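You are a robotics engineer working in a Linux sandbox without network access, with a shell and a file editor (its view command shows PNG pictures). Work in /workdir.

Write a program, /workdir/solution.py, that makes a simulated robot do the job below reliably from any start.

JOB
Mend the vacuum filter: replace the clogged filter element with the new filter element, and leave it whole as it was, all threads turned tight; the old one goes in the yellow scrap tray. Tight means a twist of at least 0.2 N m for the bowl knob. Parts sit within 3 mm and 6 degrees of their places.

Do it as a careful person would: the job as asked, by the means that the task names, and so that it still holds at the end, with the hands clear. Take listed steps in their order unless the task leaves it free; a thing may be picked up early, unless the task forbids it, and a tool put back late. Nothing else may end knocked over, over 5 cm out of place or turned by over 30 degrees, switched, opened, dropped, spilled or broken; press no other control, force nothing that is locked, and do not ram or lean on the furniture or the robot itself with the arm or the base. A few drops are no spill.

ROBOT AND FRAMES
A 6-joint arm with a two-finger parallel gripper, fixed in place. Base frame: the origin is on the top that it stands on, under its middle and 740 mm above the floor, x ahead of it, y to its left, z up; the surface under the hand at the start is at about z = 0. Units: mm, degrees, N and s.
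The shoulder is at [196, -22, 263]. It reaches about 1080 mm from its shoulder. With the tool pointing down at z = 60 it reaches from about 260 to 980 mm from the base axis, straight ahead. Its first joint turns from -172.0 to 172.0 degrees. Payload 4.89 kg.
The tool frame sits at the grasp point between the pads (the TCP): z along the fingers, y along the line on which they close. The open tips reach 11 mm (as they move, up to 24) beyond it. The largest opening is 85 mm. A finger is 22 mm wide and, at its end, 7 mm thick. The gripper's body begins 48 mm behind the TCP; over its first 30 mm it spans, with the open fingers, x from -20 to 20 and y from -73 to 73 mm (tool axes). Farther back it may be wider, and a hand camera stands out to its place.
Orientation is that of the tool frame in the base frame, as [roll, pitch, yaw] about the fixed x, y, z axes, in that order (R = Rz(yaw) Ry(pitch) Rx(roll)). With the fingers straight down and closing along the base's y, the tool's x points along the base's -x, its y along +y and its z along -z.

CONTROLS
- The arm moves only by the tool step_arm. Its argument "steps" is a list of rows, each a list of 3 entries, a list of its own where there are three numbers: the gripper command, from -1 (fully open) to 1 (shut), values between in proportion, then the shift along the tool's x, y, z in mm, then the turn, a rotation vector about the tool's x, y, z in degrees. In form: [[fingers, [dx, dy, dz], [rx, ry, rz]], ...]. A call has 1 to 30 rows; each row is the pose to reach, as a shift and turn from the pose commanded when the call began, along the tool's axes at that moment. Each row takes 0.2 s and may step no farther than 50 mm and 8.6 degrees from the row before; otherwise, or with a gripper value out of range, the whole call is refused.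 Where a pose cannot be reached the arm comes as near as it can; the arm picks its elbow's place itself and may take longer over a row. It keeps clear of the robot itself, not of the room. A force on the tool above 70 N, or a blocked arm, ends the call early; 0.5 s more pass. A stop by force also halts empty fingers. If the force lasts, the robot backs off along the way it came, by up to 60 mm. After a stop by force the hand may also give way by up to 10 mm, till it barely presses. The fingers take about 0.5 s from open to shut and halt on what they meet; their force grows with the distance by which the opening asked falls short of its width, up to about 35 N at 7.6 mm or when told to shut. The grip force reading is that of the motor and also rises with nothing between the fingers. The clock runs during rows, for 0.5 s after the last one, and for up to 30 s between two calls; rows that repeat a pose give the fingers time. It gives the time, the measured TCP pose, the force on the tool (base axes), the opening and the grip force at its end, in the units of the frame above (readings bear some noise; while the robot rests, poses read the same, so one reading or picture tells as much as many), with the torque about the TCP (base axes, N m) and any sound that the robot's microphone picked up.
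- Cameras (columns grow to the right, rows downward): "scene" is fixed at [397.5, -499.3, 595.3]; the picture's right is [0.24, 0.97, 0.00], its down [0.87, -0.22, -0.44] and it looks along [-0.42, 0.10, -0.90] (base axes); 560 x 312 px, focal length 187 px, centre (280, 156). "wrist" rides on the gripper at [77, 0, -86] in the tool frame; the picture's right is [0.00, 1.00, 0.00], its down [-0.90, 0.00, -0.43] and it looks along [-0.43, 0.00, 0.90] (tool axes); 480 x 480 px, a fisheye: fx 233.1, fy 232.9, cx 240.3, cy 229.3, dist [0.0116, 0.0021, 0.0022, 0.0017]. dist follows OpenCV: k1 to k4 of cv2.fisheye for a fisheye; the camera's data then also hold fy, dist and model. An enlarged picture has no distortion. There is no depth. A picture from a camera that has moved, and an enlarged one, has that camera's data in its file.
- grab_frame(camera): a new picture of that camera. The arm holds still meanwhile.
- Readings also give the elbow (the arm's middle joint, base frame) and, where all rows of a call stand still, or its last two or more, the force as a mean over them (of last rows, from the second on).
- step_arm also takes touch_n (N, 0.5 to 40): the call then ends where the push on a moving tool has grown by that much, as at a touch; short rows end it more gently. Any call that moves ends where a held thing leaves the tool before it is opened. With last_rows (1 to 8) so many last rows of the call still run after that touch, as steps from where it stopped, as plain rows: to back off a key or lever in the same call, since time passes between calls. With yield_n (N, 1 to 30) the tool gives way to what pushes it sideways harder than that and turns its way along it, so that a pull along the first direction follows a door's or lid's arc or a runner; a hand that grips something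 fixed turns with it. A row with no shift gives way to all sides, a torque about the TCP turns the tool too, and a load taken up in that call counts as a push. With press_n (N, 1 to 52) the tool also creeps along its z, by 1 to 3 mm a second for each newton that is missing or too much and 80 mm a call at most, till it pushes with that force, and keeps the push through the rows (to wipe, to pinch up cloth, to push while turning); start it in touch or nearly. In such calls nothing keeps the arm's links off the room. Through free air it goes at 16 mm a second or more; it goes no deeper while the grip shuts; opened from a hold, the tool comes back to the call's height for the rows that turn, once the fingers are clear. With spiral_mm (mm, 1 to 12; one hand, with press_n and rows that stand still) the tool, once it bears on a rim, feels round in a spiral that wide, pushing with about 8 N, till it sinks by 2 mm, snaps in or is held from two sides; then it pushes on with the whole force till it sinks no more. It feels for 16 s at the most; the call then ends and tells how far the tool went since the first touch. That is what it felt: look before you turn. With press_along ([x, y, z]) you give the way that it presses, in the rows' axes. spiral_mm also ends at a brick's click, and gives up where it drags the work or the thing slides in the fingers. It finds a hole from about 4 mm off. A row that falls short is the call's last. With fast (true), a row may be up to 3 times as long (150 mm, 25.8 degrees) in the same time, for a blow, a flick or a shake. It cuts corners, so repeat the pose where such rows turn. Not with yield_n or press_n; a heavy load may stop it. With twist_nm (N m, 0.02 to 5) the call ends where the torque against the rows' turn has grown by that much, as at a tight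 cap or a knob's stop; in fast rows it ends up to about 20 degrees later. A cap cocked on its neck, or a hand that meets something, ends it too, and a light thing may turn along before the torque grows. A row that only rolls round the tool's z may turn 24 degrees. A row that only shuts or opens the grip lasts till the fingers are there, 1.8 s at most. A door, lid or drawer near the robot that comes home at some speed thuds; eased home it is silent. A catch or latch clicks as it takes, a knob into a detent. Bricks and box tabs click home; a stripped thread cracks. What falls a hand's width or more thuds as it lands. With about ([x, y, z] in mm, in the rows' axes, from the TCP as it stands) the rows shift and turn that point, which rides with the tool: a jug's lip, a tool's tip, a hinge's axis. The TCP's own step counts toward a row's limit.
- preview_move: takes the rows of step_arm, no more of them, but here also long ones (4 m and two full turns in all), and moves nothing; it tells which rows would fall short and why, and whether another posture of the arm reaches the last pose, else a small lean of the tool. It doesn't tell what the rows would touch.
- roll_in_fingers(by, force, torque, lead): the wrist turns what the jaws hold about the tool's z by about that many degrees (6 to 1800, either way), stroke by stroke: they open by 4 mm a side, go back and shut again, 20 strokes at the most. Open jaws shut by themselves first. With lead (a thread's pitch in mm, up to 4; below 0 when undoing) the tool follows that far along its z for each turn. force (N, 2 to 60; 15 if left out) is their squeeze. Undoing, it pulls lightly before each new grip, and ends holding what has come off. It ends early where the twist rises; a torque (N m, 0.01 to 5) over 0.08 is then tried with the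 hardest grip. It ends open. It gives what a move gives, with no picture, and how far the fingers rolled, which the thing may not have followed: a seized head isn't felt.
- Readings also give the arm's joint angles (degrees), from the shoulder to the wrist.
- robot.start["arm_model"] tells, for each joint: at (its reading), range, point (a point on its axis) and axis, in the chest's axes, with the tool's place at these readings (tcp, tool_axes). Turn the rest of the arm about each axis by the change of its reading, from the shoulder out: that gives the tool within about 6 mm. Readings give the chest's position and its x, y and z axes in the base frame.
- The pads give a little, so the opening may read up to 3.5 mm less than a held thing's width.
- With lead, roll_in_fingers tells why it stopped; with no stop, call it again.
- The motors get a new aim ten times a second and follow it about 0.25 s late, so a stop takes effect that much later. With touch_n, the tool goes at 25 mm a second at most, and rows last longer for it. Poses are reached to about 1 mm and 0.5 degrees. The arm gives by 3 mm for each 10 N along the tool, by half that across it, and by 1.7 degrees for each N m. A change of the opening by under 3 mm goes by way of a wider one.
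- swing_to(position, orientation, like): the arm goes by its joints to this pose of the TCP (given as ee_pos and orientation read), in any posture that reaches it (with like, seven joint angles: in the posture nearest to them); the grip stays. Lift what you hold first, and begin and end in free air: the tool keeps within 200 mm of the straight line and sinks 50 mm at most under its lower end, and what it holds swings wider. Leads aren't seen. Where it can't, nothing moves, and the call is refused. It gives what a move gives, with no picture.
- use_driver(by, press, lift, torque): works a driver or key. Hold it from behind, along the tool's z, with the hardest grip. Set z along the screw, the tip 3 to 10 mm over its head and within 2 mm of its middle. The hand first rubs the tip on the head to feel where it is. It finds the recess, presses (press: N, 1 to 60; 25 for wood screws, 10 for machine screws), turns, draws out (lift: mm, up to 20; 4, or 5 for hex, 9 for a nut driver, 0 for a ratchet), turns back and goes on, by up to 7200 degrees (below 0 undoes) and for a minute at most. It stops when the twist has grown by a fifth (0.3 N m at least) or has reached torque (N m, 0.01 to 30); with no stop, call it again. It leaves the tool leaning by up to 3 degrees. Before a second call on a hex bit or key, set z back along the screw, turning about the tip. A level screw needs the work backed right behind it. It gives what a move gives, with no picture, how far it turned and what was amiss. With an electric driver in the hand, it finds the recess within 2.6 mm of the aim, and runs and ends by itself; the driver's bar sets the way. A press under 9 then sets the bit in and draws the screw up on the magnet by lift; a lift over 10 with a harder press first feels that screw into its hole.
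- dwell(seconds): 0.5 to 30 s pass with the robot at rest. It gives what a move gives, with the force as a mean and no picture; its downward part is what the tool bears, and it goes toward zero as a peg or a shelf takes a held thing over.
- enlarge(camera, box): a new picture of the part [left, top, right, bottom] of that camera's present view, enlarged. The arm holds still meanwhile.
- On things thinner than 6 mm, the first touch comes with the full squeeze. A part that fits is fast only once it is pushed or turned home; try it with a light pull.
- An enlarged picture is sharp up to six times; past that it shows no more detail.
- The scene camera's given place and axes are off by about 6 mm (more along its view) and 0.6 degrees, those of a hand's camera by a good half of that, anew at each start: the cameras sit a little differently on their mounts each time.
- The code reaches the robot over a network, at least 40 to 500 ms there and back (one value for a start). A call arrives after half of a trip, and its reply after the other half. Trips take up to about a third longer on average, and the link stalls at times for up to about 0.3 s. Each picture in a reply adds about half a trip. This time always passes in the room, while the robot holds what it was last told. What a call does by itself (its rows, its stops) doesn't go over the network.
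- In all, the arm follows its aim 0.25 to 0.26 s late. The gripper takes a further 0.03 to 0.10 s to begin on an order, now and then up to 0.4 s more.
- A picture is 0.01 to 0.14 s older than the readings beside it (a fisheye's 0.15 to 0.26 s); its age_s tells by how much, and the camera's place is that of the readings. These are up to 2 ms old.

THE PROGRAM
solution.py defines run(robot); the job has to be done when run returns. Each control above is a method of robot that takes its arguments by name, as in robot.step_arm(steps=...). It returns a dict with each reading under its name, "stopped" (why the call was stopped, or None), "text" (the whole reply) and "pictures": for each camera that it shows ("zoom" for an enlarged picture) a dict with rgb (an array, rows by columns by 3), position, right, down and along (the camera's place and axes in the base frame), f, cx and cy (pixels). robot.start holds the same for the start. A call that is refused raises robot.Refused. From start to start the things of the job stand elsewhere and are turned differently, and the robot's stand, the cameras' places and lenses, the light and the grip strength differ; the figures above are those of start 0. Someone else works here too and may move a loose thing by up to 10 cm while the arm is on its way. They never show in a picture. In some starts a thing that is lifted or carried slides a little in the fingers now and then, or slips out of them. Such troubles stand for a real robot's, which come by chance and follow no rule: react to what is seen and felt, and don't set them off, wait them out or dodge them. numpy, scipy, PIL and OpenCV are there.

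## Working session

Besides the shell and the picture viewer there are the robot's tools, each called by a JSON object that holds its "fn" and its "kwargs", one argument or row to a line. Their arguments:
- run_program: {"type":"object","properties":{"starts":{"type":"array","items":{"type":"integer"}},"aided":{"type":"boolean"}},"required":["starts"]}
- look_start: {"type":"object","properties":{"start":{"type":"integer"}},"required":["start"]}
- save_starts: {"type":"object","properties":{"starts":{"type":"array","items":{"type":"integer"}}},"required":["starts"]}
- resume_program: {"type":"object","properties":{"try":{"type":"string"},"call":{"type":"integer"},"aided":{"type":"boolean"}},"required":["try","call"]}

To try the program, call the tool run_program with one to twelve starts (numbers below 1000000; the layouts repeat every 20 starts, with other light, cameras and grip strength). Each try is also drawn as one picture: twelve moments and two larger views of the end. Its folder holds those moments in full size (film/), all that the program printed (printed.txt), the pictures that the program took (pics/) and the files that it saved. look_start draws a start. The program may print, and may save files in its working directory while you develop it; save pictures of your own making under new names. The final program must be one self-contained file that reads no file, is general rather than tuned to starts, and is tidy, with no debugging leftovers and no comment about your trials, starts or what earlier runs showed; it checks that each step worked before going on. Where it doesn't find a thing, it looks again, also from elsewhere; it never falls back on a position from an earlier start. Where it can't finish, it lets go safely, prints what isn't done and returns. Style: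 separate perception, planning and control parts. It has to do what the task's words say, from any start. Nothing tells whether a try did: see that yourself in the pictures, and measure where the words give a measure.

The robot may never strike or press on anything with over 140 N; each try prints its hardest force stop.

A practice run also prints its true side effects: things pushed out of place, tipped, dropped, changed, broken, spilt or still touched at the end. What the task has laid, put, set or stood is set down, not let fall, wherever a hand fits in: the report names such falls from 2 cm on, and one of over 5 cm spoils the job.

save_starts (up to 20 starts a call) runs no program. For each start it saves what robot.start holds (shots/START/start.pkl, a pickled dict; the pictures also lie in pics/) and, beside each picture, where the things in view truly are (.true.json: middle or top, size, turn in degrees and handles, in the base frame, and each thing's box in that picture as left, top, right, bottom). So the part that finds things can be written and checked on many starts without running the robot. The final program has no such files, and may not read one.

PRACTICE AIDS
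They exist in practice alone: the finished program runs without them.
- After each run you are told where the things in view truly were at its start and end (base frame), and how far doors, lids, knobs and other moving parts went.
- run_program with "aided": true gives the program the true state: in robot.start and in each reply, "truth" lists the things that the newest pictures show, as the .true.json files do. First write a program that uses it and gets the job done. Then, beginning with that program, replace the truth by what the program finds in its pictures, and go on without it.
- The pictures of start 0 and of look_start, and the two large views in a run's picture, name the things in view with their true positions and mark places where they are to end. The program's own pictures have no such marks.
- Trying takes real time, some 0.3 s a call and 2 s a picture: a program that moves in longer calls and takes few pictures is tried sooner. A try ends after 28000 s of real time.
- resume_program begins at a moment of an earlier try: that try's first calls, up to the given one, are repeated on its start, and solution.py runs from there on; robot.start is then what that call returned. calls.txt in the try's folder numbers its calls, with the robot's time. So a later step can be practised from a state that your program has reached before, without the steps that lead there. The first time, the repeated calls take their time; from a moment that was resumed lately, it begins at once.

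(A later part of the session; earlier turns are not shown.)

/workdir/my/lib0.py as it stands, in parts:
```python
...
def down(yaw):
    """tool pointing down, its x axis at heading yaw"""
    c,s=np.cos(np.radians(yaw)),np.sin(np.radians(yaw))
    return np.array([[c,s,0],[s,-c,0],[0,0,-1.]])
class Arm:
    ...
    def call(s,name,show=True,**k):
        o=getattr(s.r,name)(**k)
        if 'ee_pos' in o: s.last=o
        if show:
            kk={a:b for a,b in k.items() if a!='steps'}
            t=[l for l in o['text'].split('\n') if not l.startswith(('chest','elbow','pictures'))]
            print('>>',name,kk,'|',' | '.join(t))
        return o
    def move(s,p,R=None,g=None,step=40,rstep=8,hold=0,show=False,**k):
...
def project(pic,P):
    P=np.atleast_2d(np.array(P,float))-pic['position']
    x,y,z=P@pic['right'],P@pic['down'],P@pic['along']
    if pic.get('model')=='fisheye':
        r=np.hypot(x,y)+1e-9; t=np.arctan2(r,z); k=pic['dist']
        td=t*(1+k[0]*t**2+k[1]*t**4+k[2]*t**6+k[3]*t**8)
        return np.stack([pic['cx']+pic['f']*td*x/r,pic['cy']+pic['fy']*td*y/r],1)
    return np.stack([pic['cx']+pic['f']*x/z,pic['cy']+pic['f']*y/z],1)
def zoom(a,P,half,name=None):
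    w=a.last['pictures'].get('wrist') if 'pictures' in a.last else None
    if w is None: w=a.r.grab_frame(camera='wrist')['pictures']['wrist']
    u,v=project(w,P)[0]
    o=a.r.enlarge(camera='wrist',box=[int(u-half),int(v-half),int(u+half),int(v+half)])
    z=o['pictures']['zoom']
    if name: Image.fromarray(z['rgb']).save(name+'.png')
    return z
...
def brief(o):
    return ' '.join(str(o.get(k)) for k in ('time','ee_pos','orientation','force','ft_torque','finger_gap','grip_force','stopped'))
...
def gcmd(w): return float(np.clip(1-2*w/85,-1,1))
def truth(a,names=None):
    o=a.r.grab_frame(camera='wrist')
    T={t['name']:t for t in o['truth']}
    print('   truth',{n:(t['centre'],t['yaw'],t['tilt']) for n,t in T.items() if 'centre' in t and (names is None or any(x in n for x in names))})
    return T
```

```bash
cd /workdir; python -c "
import json,pickle,numpy as np
for i in range(20):
  for k in (i,i+20):
    d=pickle.load(open(f'shots/{k}/start.pkl','rb'))
    T={}
    for c in ['scene','wrist']:
        for t in json.load(open(f'shots/{k}/pics/000_{c}.true.json'))['things']:
            T[t['name']]=t
    s=d['pictures']['scene']
    print(k,d['ee_pos'],d['joint angles'][:2],s['position'].round(),s['f'],T.get('filter head',{}).get('centre'),T.get('new filter element',{}).get('centre'),d['pictures']['wrist']['position']-np.array(d['ee_pos']))
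"
python -c "
from PIL import Image
W=Image.new('RGB',(1120,624*2))
for j,i in enumerate([11,18]):
    W.paste(Image.open(f'shots/{i}/pics/000_scene.png').resize((1120,624),Image.LANCZOS),(0,j*624))
W.save('my/v.png')"
```

```text
0 [95.3, -613.2, 330.3] [-99.3, 16.4] [ 398. -499.  595.] 186.6 [234.0, -453.0, 72.0] [359.0, -425.0, 28.0] [-76.2  -0.8  86.6]
20 [511.8, -374.5, 361.7] [-52.8, 11.8] [  52. -647.  596.] 167.3 [234.0, -453.0, 72.0] [359.0, -425.0, 28.0] [-76.4   1.4  86.5]
1 [600.4, -216.7, 294.5] [-35.1, 13.6] [224. 499. 757.] 199.9 [523.0, 103.0, 72.0] [525.0, 240.0, 28.0] [-77.   -1.1  86.6]
21 [618.9, 164.4, 348.4] [3.1, 11.6] [  55. -648.  759.] 190.4 [523.0, 103.0, 72.0] [525.0, 240.0, 28.0] [-78.    0.3  86.8]
2 [147.7, -551.8, 377.4] [-94.9, 7.6] [ 399. -500.  755.] 197.0 [436.0, -278.0, 72.0] [367.0, -43.0, 34.0] [-76.2   0.7  86.5]
22 [279.7, -419.1, 392.5] [-78.8, -4.7] [  51. -646.  597.] 241.0 [436.0, -278.0, 72.0] [367.0, -43.0, 34.0] [-77.7   0.6  86.3]
3 [515.3, -325.0, 317.4] [-49.4, 9.6] [ 398. -648.  752.] 255.3 [245.0, -531.0, 72.0] [113.0, -323.0, 28.0] [-76.1   0.8  86.2]
23 [156.9, -570.7, 342.2] [-93.8, 11.3] [ 401. -648.  755.] 212.5 [245.0, -531.0, 72.0] [113.0, -323.0, 28.0] [-76.8   0.9  86. ]
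4 [172.5, -581.3, 356.3] [-92.1, 12.6] [ 399. -502.  595.] 215.7 [98.0, -476.0, 72.0] [188.0, -310.0, 34.0] [-77.5   1.3  86.5]
24 [-215.7, -322.1, 393.3] [67.8, -91.6] [216. 497. 757.] 202.9 [98.0, -476.0, 72.0] [188.0, -310.0, 34.0] [-78.3   0.4  86.5]
5 [-73.0, -772.4, 356.8] [-109.6, 41.3] [ 218. -651.  595.] 167.3 [116.0, -480.0, 72.0] [220.0, -441.0, 28.0] [-75.6  -0.2  86.2]
25 [401.1, -425.2, 386.4] [-65.5, 5.5] [  50. -498.  755.] 193.7 [116.0, -480.0, 72.0] [220.0, -442.0, 28.0] [-77.9   0.5  86.5]
6 [501.6, -35.8, 337.6] [-22.2, -7.5] [  52. -646.  597.] 206.4 [470.0, -244.0, 72.0] [299.0, -124.0, 34.0] [-76.9   1.   86.3]
26 [614.2, 182.5, 310.3] [4.9, 13.1] [  54. -648.  597.] 192.9 [470.0, -244.0, 72.0] [299.0, -124.0, 34.0] [-77.2  -0.4  85.1]
7 [113.8, -511.0, 388.5] [-99.1, 1.1] [ 398. -650.  755.] 196.1 [196.0, -518.0, 72.0] [83.0, -351.0, 28.0] [-75.9   0.3  86.5]
27 [165.6, -432.8, 322.0] [-93.8, -6.4] [  53. -649.  596.] 221.3 [196.0, -518.0, 72.0] [83.0, -351.0, 28.0] [-75.5  -0.4  86.3]
8 [206.5, -583.9, 301.8] [-88.8, 15.9] [ 55. 498. 758.] 176.3 [185.0, -517.0, 72.0] [48.0, -423.0, 28.0] [-78.3   0.1  86.6]
28 [-121.8, -766.3, 347.3] [-113.2, 42.0] [ 219. -650.  755.] 203.6 [185.0, -517.0, 72.0] [48.0, -423.0, 28.0] [-77.    1.4  86.4]
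9 [336.7, -483.0, 359.5] [-74.1, 7.7] [399. 496. 757.] 233.5 [275.0, -456.0, 72.0] [146.0, -492.0, 28.0] [-77.7  -1.   86.5]
29 [436.4, -426.6, 311.8] [-62.2, 11.1] [395. 496. 600.] 172.0 [275.0, -456.0, 72.0] [146.0, -492.0, 28.0] [-78.    0.6  86.7]
10 [405.9, -321.7, 356.4] [-59.4, -3.9] [ 221. -500.  755.] 236.7 [272.0, -526.0, 72.0] [231.0, -284.0, 34.0] [-77.5  -1.3  86.5]
30 [114.5, -452.2, 347.0] [-100.3, -6.0] [ 399. -498.  595.] 172.0 [272.0, -526.0, 72.0] [231.0, -284.0, 34.0] [-78.1   0.1  86.3]
11 [-157.9, -354.3, 393.4] [77.2, -91.8] [400. 645. 758.] 218.1 [111.0, -525.0, 72.0] [277.0, -444.0, 28.0] [-77.2  -1.2  86.2]
31 [-19.5, -604.8, 390.1] [-110.2, 14.4] [  50. -648.  595.] 211.4 [111.0, -525.0, 72.0] [277.0, -444.0, 28.0] [-77.2  -1.3  86. ]
12 [170.2, -401.1, 351.5] [-93.4, -12.1] [ 396. -649.  596.] 223.3 [111.0, -525.0, 72.0] [218.0, -439.0, 28.0] [-77.6   1.3  86.2]
32 [251.5, -545.4, 319.1] [-84.1, 12.0] [ 46. 497. 757.] 167.3 [111.0, -525.0, 72.0] [218.0, -439.0, 28.0] [-76.4   1.2  86.5]
13 [510.9, -14.8, 354.2] [-19.1, -6.9] [ 223. -498.  756.] 205.7 [360.0, -372.0, 72.0] [460.0, -295.0, 28.0] [-76.4  -1.1  86.4]
33 [293.3, -521.2, 351.6] [-79.5, 9.9] [ 400. -649.  755.] 211.0 [360.0, -372.0, 72.0] [460.0, -295.0, 28.0] [-78.1  -0.6  86.7]
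14 [213.0, -494.3, 378.8] [-87.8, 1.8] [  52. -648.  755.] 246.9 [231.0, -496.0, 72.0] [125.0, -286.0, 34.0] [-78.    0.6  86.4]
34 [385.4, -291.1, 290.9] [-59.7, -6.2] [ 398. -648.  756.] 254.2 [231.0, -496.0, 72.0] [125.0, -286.0, 34.0] [-77.2   1.4  86.4]
15 [419.1, -246.3, 317.1] [-52.3, -7.7] [ 398. -648.  596.] 206.9 [163.0, -521.0, 72.0] [229.0, -244.0, 34.0] [-77.2   1.3  86.3]
35 [-123.3, -766.0, 374.1] [-113.3, 42.3] [ 220. -651.  755.] 183.3 [163.0, -521.0, 72.0] [229.0, -244.0, 34.0] [-76.    0.6  86.3]
16 [425.6, 320.9, 319.4] [25.3, -0.4] [221. 501. 756.] 242.9 [214.0, 594.0, 72.0] [222.0, 349.0, 28.0] [-77.7   0.5  86.4]
36 [-113.3, 419.8, 334.5] [95.2, -5.7] [219. 649. 756.] 207.9 [214.0, 594.0, 72.0] [222.0, 349.0, 28.0] [-77.1   1.3  86.4]
17 [492.1, -376.9, 291.6] [-54.6, 12.6] [  51. -499.  595.] 167.3 [153.0, -503.0, 72.0] [338.0, -511.0, 28.0] [-77.7   0.1  86.4]
37 [-110.2, -767.8, 370.4] [-112.3, 42.0] [ 396. -500.  596.] 174.3 [154.0, -503.0, 72.0] [338.0, -511.0, 28.0] [-76.2  -1.4  86.7]
18 [540.2, 210.2, 310.4] [8.8, 5.2] [398. 497. 596.] 172.7 [428.0, -149.0, 72.0] [494.0, -312.0, 28.0] [-75.5  -0.1  86.6]
38 [476.7, -50.7, 392.3] [-25.5, -12.5] [ 400. -496.  597.] 195.2 [428.0, -149.0, 72.0] [494.0, -312.0, 28.0] [-77.6   1.1  86.3]
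19 [-164.1, -351.7, 392.9] [76.2, -91.8] [ 46. 498. 756.] 167.3 [149.0, -531.0, 72.0] [199.0, -407.0, 28.0] [-75.7  -0.4  86.6]
39 [-47.5, -558.4, 346.2] [-114.5, 9.8] [ 397. -650.  755.] 190.4 [149.0, -531.0, 72.0] [199.0, -407.0, 28.0] [-76.2   1.2  86.6]
```

View /workdir/my/v.png

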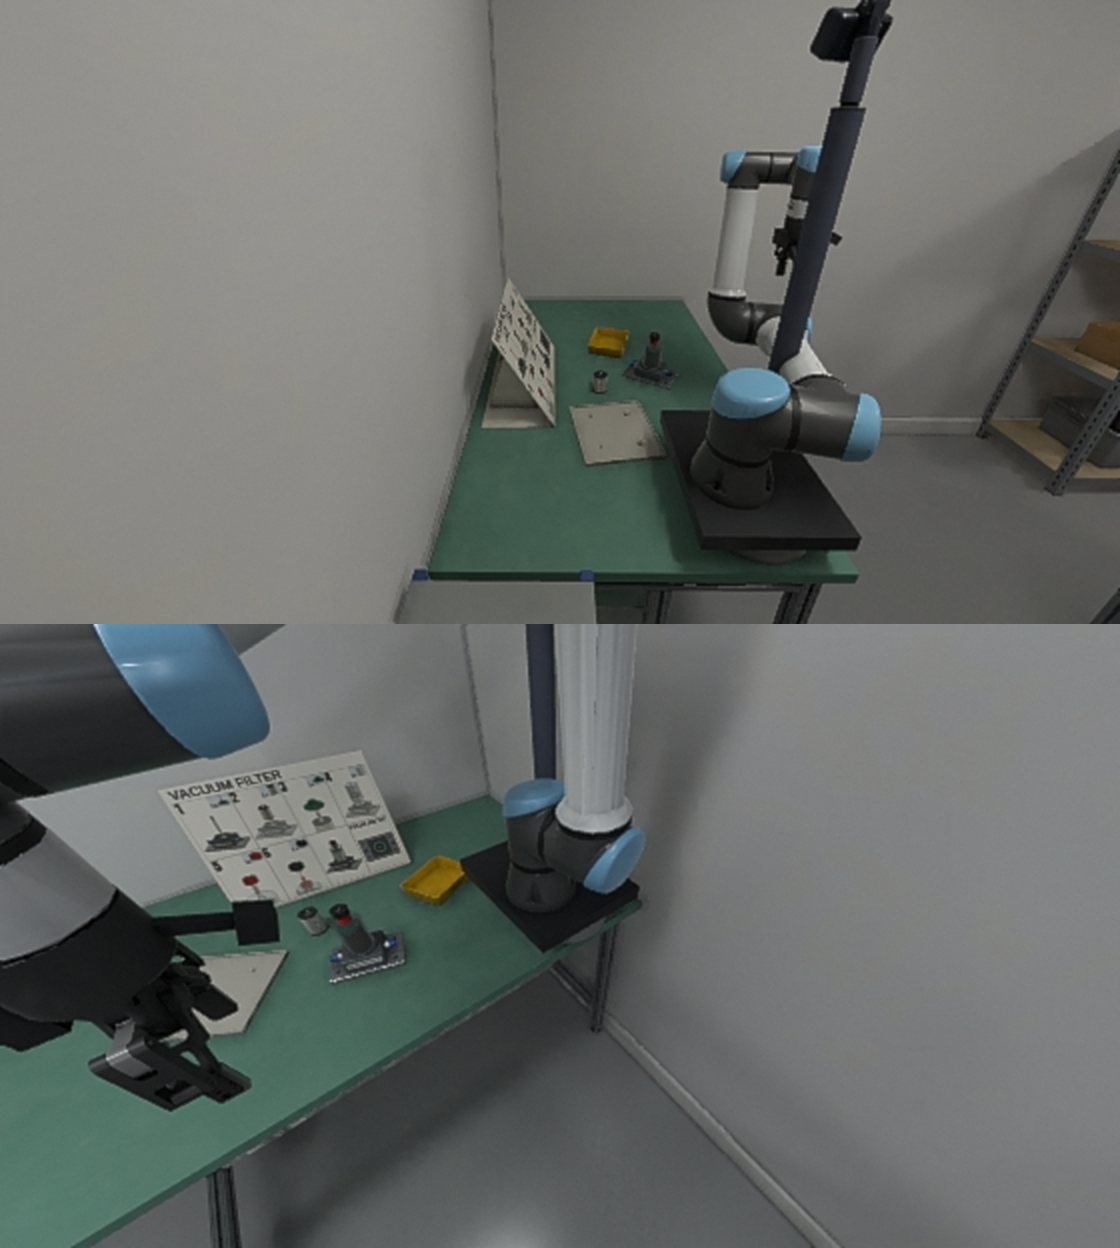

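```bash
cd /workdir; cat > my/ortho.py <<'EOF'
import sys,pickle,numpy as np,cv2
sys.path.insert(0,'/workdir/my')
from lib0 import project
def ortho(pic,z,x0,x1,y0,y1,res):
    xs=np.arange(x0,x1,res);ys=np.arange(y0,y1,res)
    X,Y=np.meshgrid(xs,ys,indexing='ij')
    P=np.stack([X,Y,np.full_like(X,z,dtype=float)],-1).reshape(-1,3)
    uv=project(pic,P).reshape(len(xs),len(ys),2).astype(np.float32)
    return cv2.remap(pic['rgb'],uv[...,0],uv[...,1],cv2.INTER_LINEAR)
if __name__=='__main__':
    out=[]
    for s in [2,6,14,17]:
        d=pickle.load(open(f'shots/{s}/start.pkl','rb'))
        im=ortho(d['pictures']['scene'],100,-300,300,-300,300,1.5).copy()
        for k in range(0,400,1):
            pass
        for v in range(-300,301,100):
            p=int((v+300)/1.5); cv2.line(im,(p,0),(p,399),(255,255,0),1); cv2.line(im,(0,p),(399,p),(255,255,0),1)
        out.append(im)
    cv2.imwrite('my/v.png',np.hstack(out)[...,::-1])
EOF
python my/ortho.py
```

```text
(no output)
```

View /workdir/my/v.png

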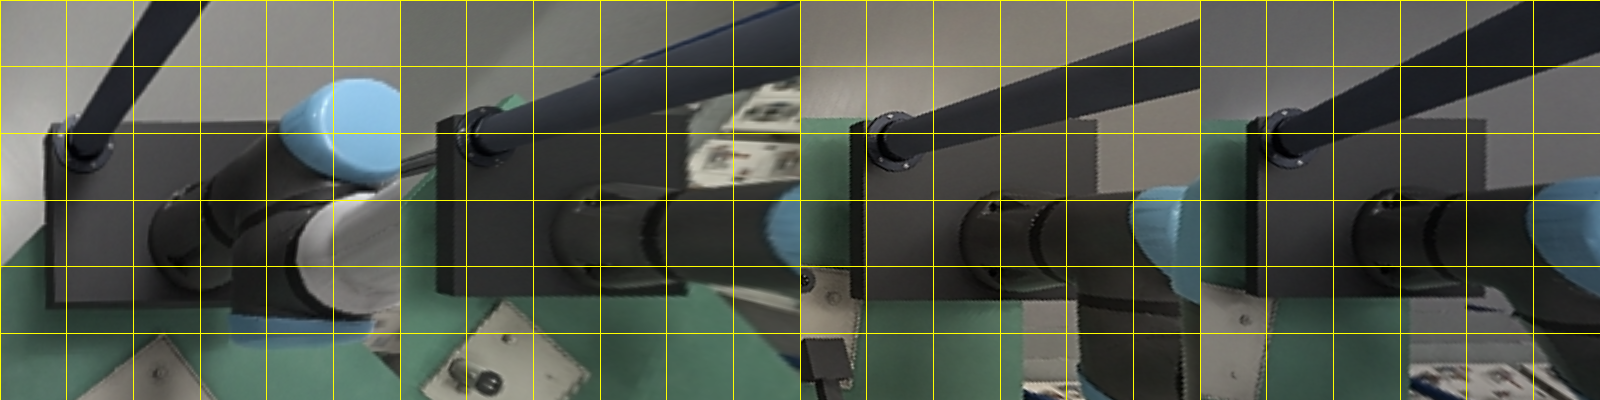

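```bash
cd /workdir; cat > my/t.py <<'EOF'
import sys,pickle,numpy as np,cv2
sys.path.insert(0,'/workdir/my')
from lib0 import project
rows=[]
for s in [11,19,24]:
    d=pickle.load(open(f'shots/{s}/start.pkl','rb'))
    print(d['force'],d['ft_torque'],d['elbow'])
    r=[]
    for c in ['scene','wrist']:
        p=d['pictures'][c]; im=p['rgb'].copy()
        for z in range(100,900,25):
            P=np.array([-90,-170,z]); 
            if (P-p['position'])@p['along']>0:
                u=project(p,P)[0]; cv2.circle(im,(int(u[0]),int(u[1])),1,(255,255,0),-1)
        r.append(cv2.resize(im,(int(im.shape[1]*400/im.shape[0]),400)))
    rows.append(np.hstack(r))
cv2.imwrite('my/v.png',np.vstack(rows)[...,::-1])
EOF
python my/t.py
```

```text
[0.0, -0.1, 0.1] [0.04, 0.02, 0.01] [-42.3, -414.1, 250.5]
[0.7, 0.2, 0.1] [0.01, -0.01, -0.03] [-45.7, -412.6, 248.9]
[0.7, 0.9, -0.2] [0.0, 0.0, -0.03] [-107.5, -388.3, 250.9]
```

View /workdir/my/v.png

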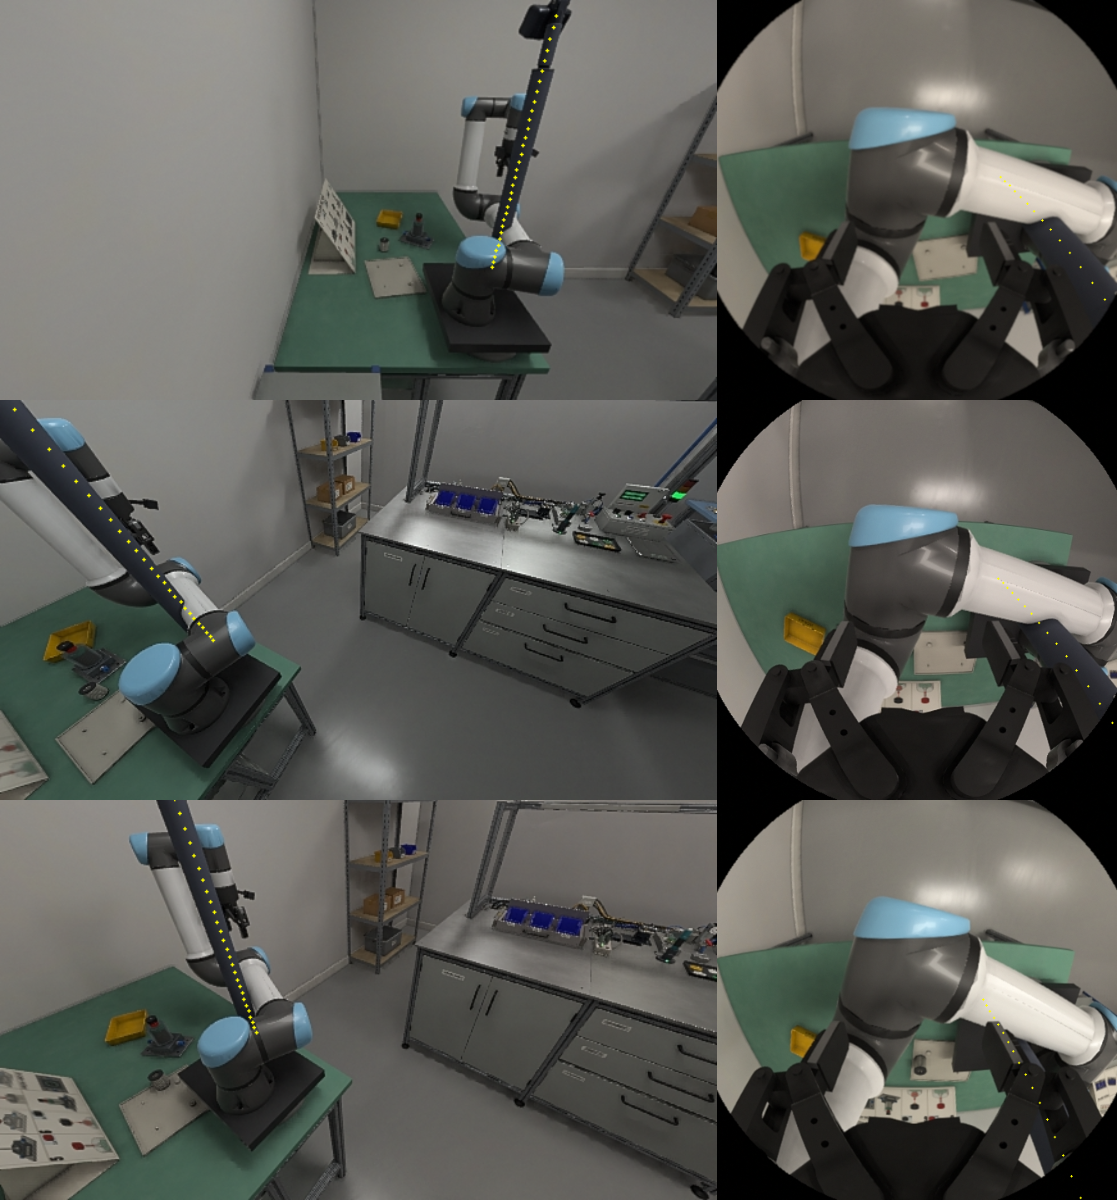

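```bash
cd /workdir; cat my/lib0.py > solution.py; cat >> solution.py <<'EOF'
import re
def pv(a,poses):
    p0,R0=a.p,a.R
    rows=[[-1,(R0.T@(np.array(p,float)-p0)).tolist(),Rot.from_matrix(R0.T@R).as_rotvec(degrees=True).tolist()] for p,R in poses]
    return a.r.preview_move(steps=rows)['text']
def fk(m,q):
    p=np.array(m['tcp'],float);R=np.array(m['tool_axes'],float).T
    for i in reversed(range(7)):
        ax=np.array(m['axis'][i],float)
        if not ax.any(): continue
        Q=Rot.from_rotvec(ax/np.linalg.norm(ax)*(q[i]-m['at'][i]),degrees=True).as_matrix()
        p=Q@(p-m['point'][i])+m['point'][i];R=Q@R
    return p+[0,0,263],Rot.from_matrix(R).as_matrix()
def run(robot):
    a=Arm(robot); D=down(180); m=robot.start['arm_model']
    if a.last['joint angles'][1]<-60:
        for q in ([50,-88,0,82,-6,90,50],[20,-80,0,82,2,90,20],[20,-48,0,82,34,90,10],[20,-15,0,95,80,90,0],[-20,-10,0,100,90,90,0]):
            p,R=fk(m,q); print(q,p)
            try:
                a.call('swing_to',position=p.tolist(),orientation=Rot.from_matrix(R).as_euler('xyz',degrees=True).tolist(),like=q)
            except robot.Refused as e: print('refused',e)
        return
    a.move([300,-450,350],down(110))
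    for yaw in (90,180,20):
      for z in (30,70,200,350):
        res=[]
        for y in (-250,-300,-350,-400,-450,-500,-600,-700):
            xs=np.arange(290,-140,-15)
            t=pv(a,[((350,y,z),down(yaw))]+[((x,y,z),down(yaw)) for x in xs])
            mm=re.search(r'row (\d+): ([^;]*)',t)
            res.append(f"{y}:{xs[int(mm.group(1))-2]+15}{'' if 'body' in mm.group(2) else '('+mm.group(2)[:8]+')'}" if mm else f'{y}:all')
        print(yaw,z,' '.join(res))
    for z in (30,70,120,200,350):
        res=[]
        for h in (-75,-60,-40,-20,0,30,60,90,120):
            rs=np.arange(560,150,-15); u=np.array([np.cos(np.radians(h)),np.sin(np.radians(h))])
            pre=[((60+500*np.cos(np.radians(k)),500*np.sin(np.radians(k)),350),down(k+165)) for k in ((-10,50) if h>20 else ())]
            rs=rs[:28]
            t=pv(a,pre+[((60+r*u[0],r*u[1],z),down(h+160)) for r in rs])
            mm=re.search(r'row (\d+): ([^;]*)',t)
            res.append(f"{h}:{rs[int(mm.group(1))-1-len(pre)]+15}{'' if 'body' in mm.group(2) else '('+mm.group(2)[:8]+')'}" if mm else f'{h}:all')
        print('radial',z,' '.join(res))
EOF
```

```text
(no output)
```

{"fn": "run_program", "kwargs": {
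  "starts": [0,11]
}}

```text
start 0: the program ran to its end; ended at 47 s after 142 calls; force stops 0; side effects: none; picture: runs/009_start0/film.png
truly, at the start (base frame, mm): filter head middle [234.0, -453.0, 72.0], turned -100.0 degrees; new filter element middle [359.0, -425.0, 28.0], turned -82.0 degrees; baffle plate middle [234.0, -453.0, 104.0], turned -100.0 degrees; filter bowl middle [234.0, -453.0, 78.0], turned -100.0 degrees; bowl knob middle [234.0, -453.0, 137.0], turned -100.0 degrees; clogged filter element middle [234.0, -453.0, 68.0], turned -100.0 degrees; yellow scrap tray top [277.0, -712.0, 4.0], turned -115.0 degrees; scrap tray middle [277.0, -712.0, 18.0], turned -115.0 degrees
truly, at the end (base frame, mm): filter head middle [234.0, -453.0, 72.0], turned -100.0 degrees; new filter element middle [359.0, -425.0, 28.0], turned -82.0 degrees; baffle plate middle [234.0, -453.0, 104.0], turned -100.0 degrees; filter bowl middle [234.0, -453.0, 78.0], turned -100.0 degrees; bowl knob middle [234.0, -453.0, 137.0], turned -100.0 degrees; clogged filter element middle [234.0, -453.0, 68.0], turned -100.0 degrees; yellow scrap tray top [277.0, -712.0, 4.0], turned -115.0 degrees; filter leaflet middle [540.0, -586.0, 133.0], turned -98.0 degrees; scrap tray middle [277.0, -712.0, 18.0], turned -115.0 degrees; filter parts tray middle [279.0, -189.0, 10.0], turned -69.0 degrees
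90 30 -250:200 -300:110 -350:110 -400:65 -450:50 -500:20 -600:-85 -700:all
90 70 -250:185 -300:95 -350:110 -400:65 -450:50 -500:35 -600:-55 -700:all
90 200 -250:-10 -300:95 -350:95 -400:80 -450:5 -500:-10 -600:5 -700:-100
90 350 -250:-10 -300:95 -350:95 -400:95 -450:35 -500:-10 -600:-10 -700:-70
180 30 -250:200 -300:110 -350:110 -400:65 -450:50 -500:20 -600:-85 -700:all
180 70 -250:170 -300:95 -350:110 -400:65 -450:50 -500:35 -600:-55 -700:all
180 200 -250:-10 -300:95 -350:95 -400:80 -450:5 -500:-10 -600:5 -700:-100
180 350 -250:-10 -300:95 -350:95 -400:95 -450:20 -500:-10 -600:-10 -700:-70
20 30 -250:200 -300:110 -350:110 -400:65 -450:50 -500:20 -600:-85 -700:all
20 70 -250:185 -300:95 -350:110 -400:65 -450:50 -500:35 -600:-55 -700:all
20 200 -250:-10 -300:95 -350:95 -400:80 -450:5 -500:-10 -600:5 -700:-100
20 350 -250:-10 -300:95 -350:95 -400:95 -450:35 -500:-10 -600:-10 -700:-70
radial 30 -75:290 -60:290 -40:290 -20:290 0:290 30:290 60:290 90:290 120:290
radial 70 -75:275 -60:275 -40:275 -20:275 0:275 30:275 60:275 90:275 120:275
radial 120 -75:260 -60:260 -40:260 -20:260 0:260 30:260 60:260 90:260 120:260
radial 200 -75:215 -60:215 -40:215 -20:230 0:230 30:230 60:305 90:335 120:215
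radial 350 -75:all -60:all -40:all -20:all 0:all 30:all 60:380 90:395 120:170

start 11: the program ran to its end; ended at 9 s after 5 calls; force stops 0; side effects: none; picture: runs/009_start11/film.png
truly, at the start (base frame, mm): filter head middle [111.0, -525.0, 72.0], turned -29.0 degrees; new filter element middle [277.0, -444.0, 28.0], turned -23.0 degrees; filter bowl middle [111.0, -525.0, 78.0], turned -29.0 degrees; clogged filter element middle [111.0, -525.0, 68.0], turned -29.0 degrees; yellow scrap tray top [225.0, -709.0, 4.0], turned -106.0 degrees
truly, at the end (base frame, mm): filter head middle [111.0, -525.0, 72.0], turned -29.0 degrees; new filter element middle [277.0, -444.0, 28.0], turned -23.0 degrees; baffle plate middle [111.0, -525.0, 104.0], turned -29.0 degrees; filter bowl middle [111.0, -525.0, 78.0], turned -29.0 degrees; sealing ring middle [111.0, -525.0, 122.0], turned -29.0 degrees; bowl knob middle [111.0, -525.0, 137.0], turned -29.0 degrees; clogged filter element middle [111.0, -525.0, 68.0], turned -29.0 degrees; yellow scrap tray top [225.0, -709.0, 4.0], turned -106.0 degrees
65813849]
>> swing_to {'position': [-277.7508485479492, -193.9768488609464, 425.65813848572077], 'orientation': [179.99483566741247, 0.0002776479952072303, -179.99865222755238], 'like': [50, -88, 0, 82, -6, 90, 50]} | time: 1.4 | ee_pos: [-277.6, -193.1, 425.8] | orientation: [-179.8, 0.1, 180.0] | force: [0.2, -0.4, 0.1] | ft_torque: [0.01, -0.01, -0.02] | finger_gap: 85.1 | grip_force: 0.1 | joint angles: [49.8, -88.0, 0.0, 82.1, -6.0, 90.2, 49.9]
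[20, -80, 0, 82, 2, 90, 20] [-272.32544625   21.6717494   486.5344773 ]
>> swing_to {'position': [-272.3254462450122, 21.671749402121833, 486.5344772952974], 'orientation': [179.99566222408157, 0.0028214274395622204, -179.99865232169546], 'like': [20, -80, 0, 82, 2, 90, 20]} | time: 3.5 | ee_pos: [-272.3, 21.0, 486.5] | orientation: [180.0, 0.0, -180.0] | force: [0.1, -0.1, -0.2] | ft_torque: [0.02, -0.02, 0.02] | finger_gap: 85.1 | grip_force: 0.1 | joint angles: [20.2, -80.0, 0.0, 82.0, 2.0, 90.0, 20.2]
[20, -48, 0, 82, 34, 90, 10] [ 17.32137591 127.06561335 630.33278198]
>> swing_to {'position': [17.321375910187562, 127.0656133477544, 630.3327819815253], 'orientation': [179.99621675143024, 0.0035311731084747932, -169.99865233141318], 'like': [20, -48, 0, 82, 34, 90, 10]} | time: 5.0 | ee_pos: [17.4, 127.2, 630.2] | orientation: [-180.0, -0.3, -170.1] | force: [-0.5, -0.1, -0.1] | ft_torque: [-0.02, 0.02, -0.03] | finger_gap: 85.1 | grip_force: 0.1 | joint angles: [17.9, -48.2, 0.0, 81.8, 33.3, 90.0, 8.0]
[20, -15, 0, 95, 80, 90, 0] [367.52227089 254.49391867 499.54969365]
>> swing_to {'position': [367.52227089367705, 254.4939186711174, 499.54969364930145], 'orientation': [179.99688610030506, 0.004133843482484702, -159.99865232709945], 'like': [20, -15, 0, 95, 80, 90, 0]} | time: 7.5 | ee_pos: [367.4, 253.8, 499.9] | orientation: [-179.9, 0.0, -159.9] | force: [0.0, 0.7, -0.1] | ft_torque: [-0.02, 0.01, -0.04] | finger_gap: 85.1 | grip_force: 0.1 | joint angles: [20.0, -15.1, 0.0, 95.0, 80.0, 90.1, -0.1]
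[-20, -10, 0, 100, 90, 90, 0] [498.76687531 -17.13585989 439.50423269]
>> swing_to {'position': [498.7668753068952, -17.135859892889968, 439.5042326882058], 'orientation': [179.9968861003051, 0.004133843482497425, 160.00134767290058], 'like': [-20, -10, 0, 100, 90, 90, 0]} | time: 9.2 | ee_pos: [498.1, -18.4, 439.4] | orientation: [179.7, -0.1, 160.1] | force: [-0.1, -0.9, -0.2] | ft_torque: [-0.03, -0.03, 0.01] | finger_gap: 85.1 | grip_force: 0.0 | joint angles: [-20.4, -10.1, 0.0, 100.1, 89.9, 89.7, -0.5]
```

```bash
cd /workdir; for d in $(ls -d runs/*/ | tail -2); do echo $d; cut -c1-400 $d/printed.txt; done
```

```text
runs/009_start0/
90 30 -250:200 -300:110 -350:110 -400:65 -450:50 -500:20 -600:-85 -700:all
90 70 -250:185 -300:95 -350:110 -400:65 -450:50 -500:35 -600:-55 -700:all
90 200 -250:-10 -300:95 -350:95 -400:80 -450:5 -500:-10 -600:5 -700:-100
90 350 -250:-10 -300:95 -350:95 -400:95 -450:35 -500:-10 -600:-10 -700:-70
180 30 -250:200 -300:110 -350:110 -400:65 -450:50 -500:20 -600:-85 -700:all
180 70 -250:170 -300:95 -350:110 -400:65 -450:50 -500:35 -600:-55 -700:all
180 200 -250:-10 -300:95 -350:95 -400:80 -450:5 -500:-10 -600:5 -700:-100
180 350 -250:-10 -300:95 -350:95 -400:95 -450:20 -500:-10 -600:-10 -700:-70
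20 30 -250:200 -300:110 -350:110 -400:65 -450:50 -500:20 -600:-85 -700:all
20 70 -250:185 -300:95 -350:110 -400:65 -450:50 -500:35 -600:-55 -700:all
20 200 -250:-10 -300:95 -350:95 -400:80 -450:5 -500:-10 -600:5 -700:-100
20 350 -250:-10 -300:95 -350:95 -400:95 -450:35 -500:-10 -600:-10 -700:-70
radial 30 -75:290 -60:290 -40:290 -20:290 0:290 30:290 60:290 90:290 120:290
radial 70 -75:275 -60:275 -40:275 -20:275 0:275 30:275 60:275 90:275 120:275
radial 120 -75:260 -60:260 -40:260 -20:260 0:260 30:260 60:260 90:260 120:260
radial 200 -75:215 -60:215 -40:215 -20:230 0:230 30:230 60:305 90:335 120:215
radial 350 -75:all -60:all -40:all -20:all 0:all 30:all 60:380 90:395 120:170
runs/009_start11/
[50, -88, 0, 82, -6, 90, 50] [-277.75084855 -193.97684886  425.65813849]
>> swing_to {'position': [-277.7508485479492, -193.9768488609464, 425.65813848572077], 'orientation': [179.99483566741247, 0.0002776479952072303, -179.99865222755238], 'like': [50, -88, 0, 82, -6, 90, 50]} | time: 1.4 | ee_pos: [-277.6, -193.1, 425.8] | orientation: [-179.8, 0.1, 180.0] | force: [0.2, -0.4, 0.1] | ft_torque: [0.01, -0.01, -0.02] | finger_gap: 85.1 | grip_force: 0.1 | joint angles:
[20, -80, 0, 82, 2, 90, 20] [-272.32544625   21.6717494   486.5344773 ]
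>> swing_to {'position': [-272.3254462450122, 21.671749402121833, 486.5344772952974], 'orientation': [179.99566222408157, 0.0028214274395622204, -179.99865232169546], 'like': [20, -80, 0, 82, 2, 90, 20]} | time: 3.5 | ee_pos: [-272.3, 21.0, 486.5] | orientation: [180.0, 0.0, -180.0] | force: [0.1, -0.1, -0.2] | ft_torque: [0.02, -0.02, 0.02] | finger_gap: 85.1 | grip_force: 0.1 | joint angles: [20
[20, -48, 0, 82, 34, 90, 10] [ 17.32137591 127.06561335 630.33278198]
>> swing_to {'position': [17.321375910187562, 127.0656133477544, 630.3327819815253], 'orientation': [179.99621675143024, 0.0035311731084747932, -169.99865233141318], 'like': [20, -48, 0, 82, 34, 90, 10]} | time: 5.0 | ee_pos: [17.4, 127.2, 630.2] | orientation: [-180.0, -0.3, -170.1] | force: [-0.5, -0.1, -0.1] | ft_torque: [-0.02, 0.02, -0.03] | finger_gap: 85.1 | grip_force: 0.1 | joint angles: 
[20, -15, 0, 95, 80, 90, 0] [367.52227089 254.49391867 499.54969365]
>> swing_to {'position': [367.52227089367705, 254.4939186711174, 499.54969364930145], 'orientation': [179.99688610030506, 0.004133843482484702, -159.99865232709945], 'like': [20, -15, 0, 95, 80, 90, 0]} | time: 7.5 | ee_pos: [367.4, 253.8, 499.9] | orientation: [-179.9, 0.0, -159.9] | force: [0.0, 0.7, -0.1] | ft_torque: [-0.02, 0.01, -0.04] | finger_gap: 85.1 | grip_force: 0.1 | joint angles: [20
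[-20, -10, 0, 100, 90, 90, 0] [498.76687531 -17.13585989 439.50423269]
>> swing_to {'position': [498.7668753068952, -17.135859892889968, 439.5042326882058], 'orientation': [179.9968861003051, 0.004133843482497425, 160.00134767290058], 'like': [-20, -10, 0, 100, 90, 90, 0]} | time: 9.2 | ee_pos: [498.1, -18.4, 439.4] | orientation: [179.7, -0.1, 160.1] | force: [-0.1, -0.9, -0.2] | ft_torque: [-0.03, -0.03, 0.01] | finger_gap: 85.1 | grip_force: 0.0 | joint angles: [-
```

```bash
cd /workdir; cat >> my/lib0.py <<'EOF'
def tipz(w):
    return 11+(np.sqrt(57.15**2-(37.6-(85-w)/2)**2)-43.04)*13/14.1
class Arm2(Arm):
    def __init__(s,robot):
        super().__init__(robot); s.cp,s.cR=s.p,s.R
    def sync(s): s.cp,s.cR=s.p,s.R
    def move(s,p,R=None,g=None,step=40,rstep=8,hold=0,show=False,**k):
        if g is not None: s.g=g
        p=np.array(p,float); Rt=s.cR if R is None else R
        for it in range(6):
            p0,R0=s.cp,s.cR
            d=R0.T@(p-p0); rv=Rot.from_matrix(R0.T@Rt).as_rotvec(degrees=True)
            n=int(max(1,np.ceil(np.linalg.norm(d)/step),np.ceil(np.linalg.norm(rv)/rstep)))
            m=min(n,30-hold)
            rows=[[s.g,(d*i/n).tolist(),(rv*i/n).tolist()] for i in range(1,m+1)]
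            rows+=[rows[-1]]*hold
            o=s.call('step_arm',show=False,steps=rows,**k)
            s.cp=p0+R0@d*m/n; s.cR=R0@Rot.from_rotvec(rv*m/n,degrees=True).as_matrix()
            if show: print('  move',p,k,'->',brief(o),extra(o))
            if o['stopped'] or 'stopped in' in o['text'] or 'press_n' in k:
                u=p-p0; u/=max(np.linalg.norm(u),1e-6)
                if np.linalg.norm(d)<1e-3: s.cp=s.p
                else: s.cp=p0+u*((s.p-p0)@u)
                break
            if m==n: break
        return o
def extra(o):
    skip=('time','ee_pos','orientation','force','ft_torque','finger_gap','grip_force','joint','chest','elbow','mean force')
    return ' | '.join(l for l in o['text'].split('\n') if not l.startswith(skip))
EOF
cat my/lib0.py > solution.py; cat >> solution.py <<'EOF'
def run(robot):
    a=Arm2(robot); D=down(180); c=np.array([234,-452.4,0.]); a.g=-1
    for name,w,grip,zb,xy,hole,offs in [('new',40,41,40,[359,-425],0,[0]),('baffle',18,6.5,96,[109,-369],0,[3,2,1]),('bowl',57,48,40,[111,-462],73,[3,2,1]),('ring',26,2.5,116,[131,-641],0,[2.5,1.5,.8]),('knob',34,3,128,[129,-560],0,[0])]:
        print('=====',name)
        a.move([*a.cp[:2],260],D); a.move([*xy,260],D,g=gcmd(min(85,w+24)))
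        a.move([*xy,grip+tipz(w)+60],D)
        zoom(a,[*xy,grip],50,'t_'+name)
        a.move([*xy,grip+tipz(w)],D,step=20,show=True)
        a.grip(1,show=False); h=a.p[2]
        a.move([*xy,h+160],D,show=True)
        truth(a,[name])
        a.move(c+[0,0,h+160],D,show=True)
        truth(a,[name])
        if name=='knob':
            a.move(c+[0,0,h+147],D,show=True)
            a.move(c+[0,0,h+125],D,step=2,touch_n=4,show=True)
            truth(a,[name]); return
        ztop=h+144-hole
        for k,off in enumerate(offs):
            e=np.array([0,off,0])
            a.move(c+e+[0,0,ztop+4],D,step=20,show=True)
            o=a.move(c+e+[0,0,ztop-10],D,step=3,touch_n=4,show=True)
            print('   off',off,'depth',round(ztop-a.p[2],1),'lateral',np.round(a.p-c,1)[:2])
            if k==0 and ztop-a.p[2]<4:
                o=a.move(a.cp,D,hold=3,press_n=8,spiral_mm=5,show=True)
                print('   spiral depth',round(ztop-a.p[2],1),'lateral',np.round(a.p-c,1)[:2])
                truth(a,[name,'head'])
            if k<len(offs)-1: a.move([*a.cp[:2],ztop+4],D,step=20)
        a.move(c+[0,0,h+zb-4],D,step=5,touch_n=6,show=True)
        print('   seat err',round(a.p[2]-h-zb,1))
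        a.grip(gcmd(w+14),show=False)
        truth(a,[name,'head'])
EOF
```

```text
(no output)
```

{"fn": "resume_program", "kwargs": {
  "try": "runs/006_start0",
  "call": 113,
  "aided": true
}}

```text
start 0: the program ran to its end; ended at 490 s after 102 calls; force stops 7, the hardest at 104 N; side effects: vf element is still touched; vf knob is still touched; picture: runs/010_start0/film.png
truly, at the start (base frame, mm): filter head middle [234.0, -453.0, 72.0], turned -100.0 degrees; new filter element middle [359.0, -425.0, 28.0], turned -82.0 degrees; baffle plate middle [234.0, -453.0, 104.0], turned -100.0 degrees; filter bowl middle [234.0, -453.0, 78.0], turned -100.0 degrees; bowl knob middle [234.0, -453.0, 137.0], turned -100.0 degrees; clogged filter element middle [234.0, -453.0, 68.0], turned -100.0 degrees; yellow scrap tray top [277.0, -712.0, 4.0], turned -115.0 degrees; scrap tray middle [277.0, -712.0, 18.0], turned -115.0 degrees
truly, at the end (base frame, mm): filter head middle [234.0, -453.0, 72.0], turned -100.0 degrees; new filter element middle [234.0, -453.0, 128.0], turned -80.0 degrees; baffle plate middle [234.0, -453.0, 104.0], turned -103.0 degrees; filter bowl middle [276.0, -668.0, 42.0], turned -101.0 degrees; sealing ring middle [131.0, -646.0, 6.0], turned -108.0 degrees; bowl knob middle [234.0, -453.0, 160.0], turned -105.0 degrees; clogged filter element middle [234.0, -453.0, 68.0], turned -103.0 degrees; scrap tray middle [277.0, -712.0, 18.0], turned -115.0 degrees; filter parts tray middle [279.0, -189.0, 10.0], turned -69.0 degrees; filter leaflet middle [540.0, -586.0, 133.0], turned -98.0 degrees
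ch_n': 4} -> 470.6 [233.7, -451.1, 180.0] [-177.8, 0.4, 179.9] [-0.9, -0.4, -0.1] [-0.04, 0.03, 0.01] 0.0 27.8 stopped in row 4: the force on the tool changed by as much as was asked; the commanded pose now lies on the row's line, as far along as the tool got stops so far: 7, the hardest at 104 N | stopped in row 4: the force on the tool changed by as much as was asked; the commanded pose now lies on the row's line, as far along as the tool got
   off 0.8 depth -0.1 lateral [-0.3  1.3]
  move [ 234.  -452.4  147.9] {'touch_n': 6} -> 471.9 [233.6, -451.3, 180.0] [-177.8, 0.5, 179.9] [-0.3, -0.4, 0.7] [0.03, 0.02, 0.03] 0.0 28.7 stopped in row 2: the force on the tool changed by as much as was asked; the commanded pose now lies on the row's line, as far along as the tool got stops so far: 7, the hardest at 104 N | stopped in row 2: the force on the tool changed by as much as was asked; the commanded pose now lies on the row's line, as far along as the tool got
   seat err 28.1
   truth {'filter head': ([234.0, -453.0, 72.0], -100.0, 0), 'sealing ring': ([131.0, -646.0, 6.0], -108.0, 0)}
===== knob
  move [ 129.         -560.           25.81468266] {} -> 480.9 [130.2, -565.6, 29.8] [-177.9, 0.6, 179.9] [-0.5, -0.1, 0.5] [-0.01, 0.02, 0.01] 58.1 0.1 None stops so far: 7, the hardest at 104 N
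  move [ 129.  -560.   190.1] {} -> 484.2 [128.2, -558.6, 193.9] [-177.9, 0.6, 179.9] [0.0, -0.3, -0.8] [-0.01, -0.04, -0.01] 33.5 35.0 None stops so far: 7, the hardest at 104 N
   truth {'bowl knob': ([128.0, -560.0, 173.0], -105.0, 1)}
  move [ 234.  -452.4  190.1] {} -> 486.3 [232.9, -451.1, 188.8] [-177.8, 0.6, -180.0] [0.3, 0.6, -1.0] [-0.02, 0.0, -0.04] 33.5 35.0 None stops so far: 7, the hardest at 104 N
   truth {'bowl knob': ([232.0, -452.0, 168.0], -105.0, 1)}
  move [ 234.  -452.4  177.1] {} -> 487.8 [234.3, -452.6, 179.5] [-178.1, 0.6, 179.9] [1.5, 2.1, 9.8] [0.2, 0.01, -0.03] 32.7 35.0 None stops so far: 7, the hardest at 104 N
  move [ 234.  -452.4  155.1] {'touch_n': 4} -> 489.1 [234.3, -452.6, 179.7] [-178.3, 0.6, 179.9] [-0.3, -0.6, 2.2] [0.09, 0.0, 0.0] 32.7 35.2 stopped in row 3: the force on the tool changed by as much as was asked; the commanded pose now lies on the row's line, as far along as the tool got stops so far: 7, the hardest at 104 N | stopped in row 3: the force on the tool changed by as much as was asked; the commanded pose now lies on the row's line, as far along as the tool got
   truth {'bowl knob': ([234.0, -453.0, 160.0], -105.0, 3)}
```

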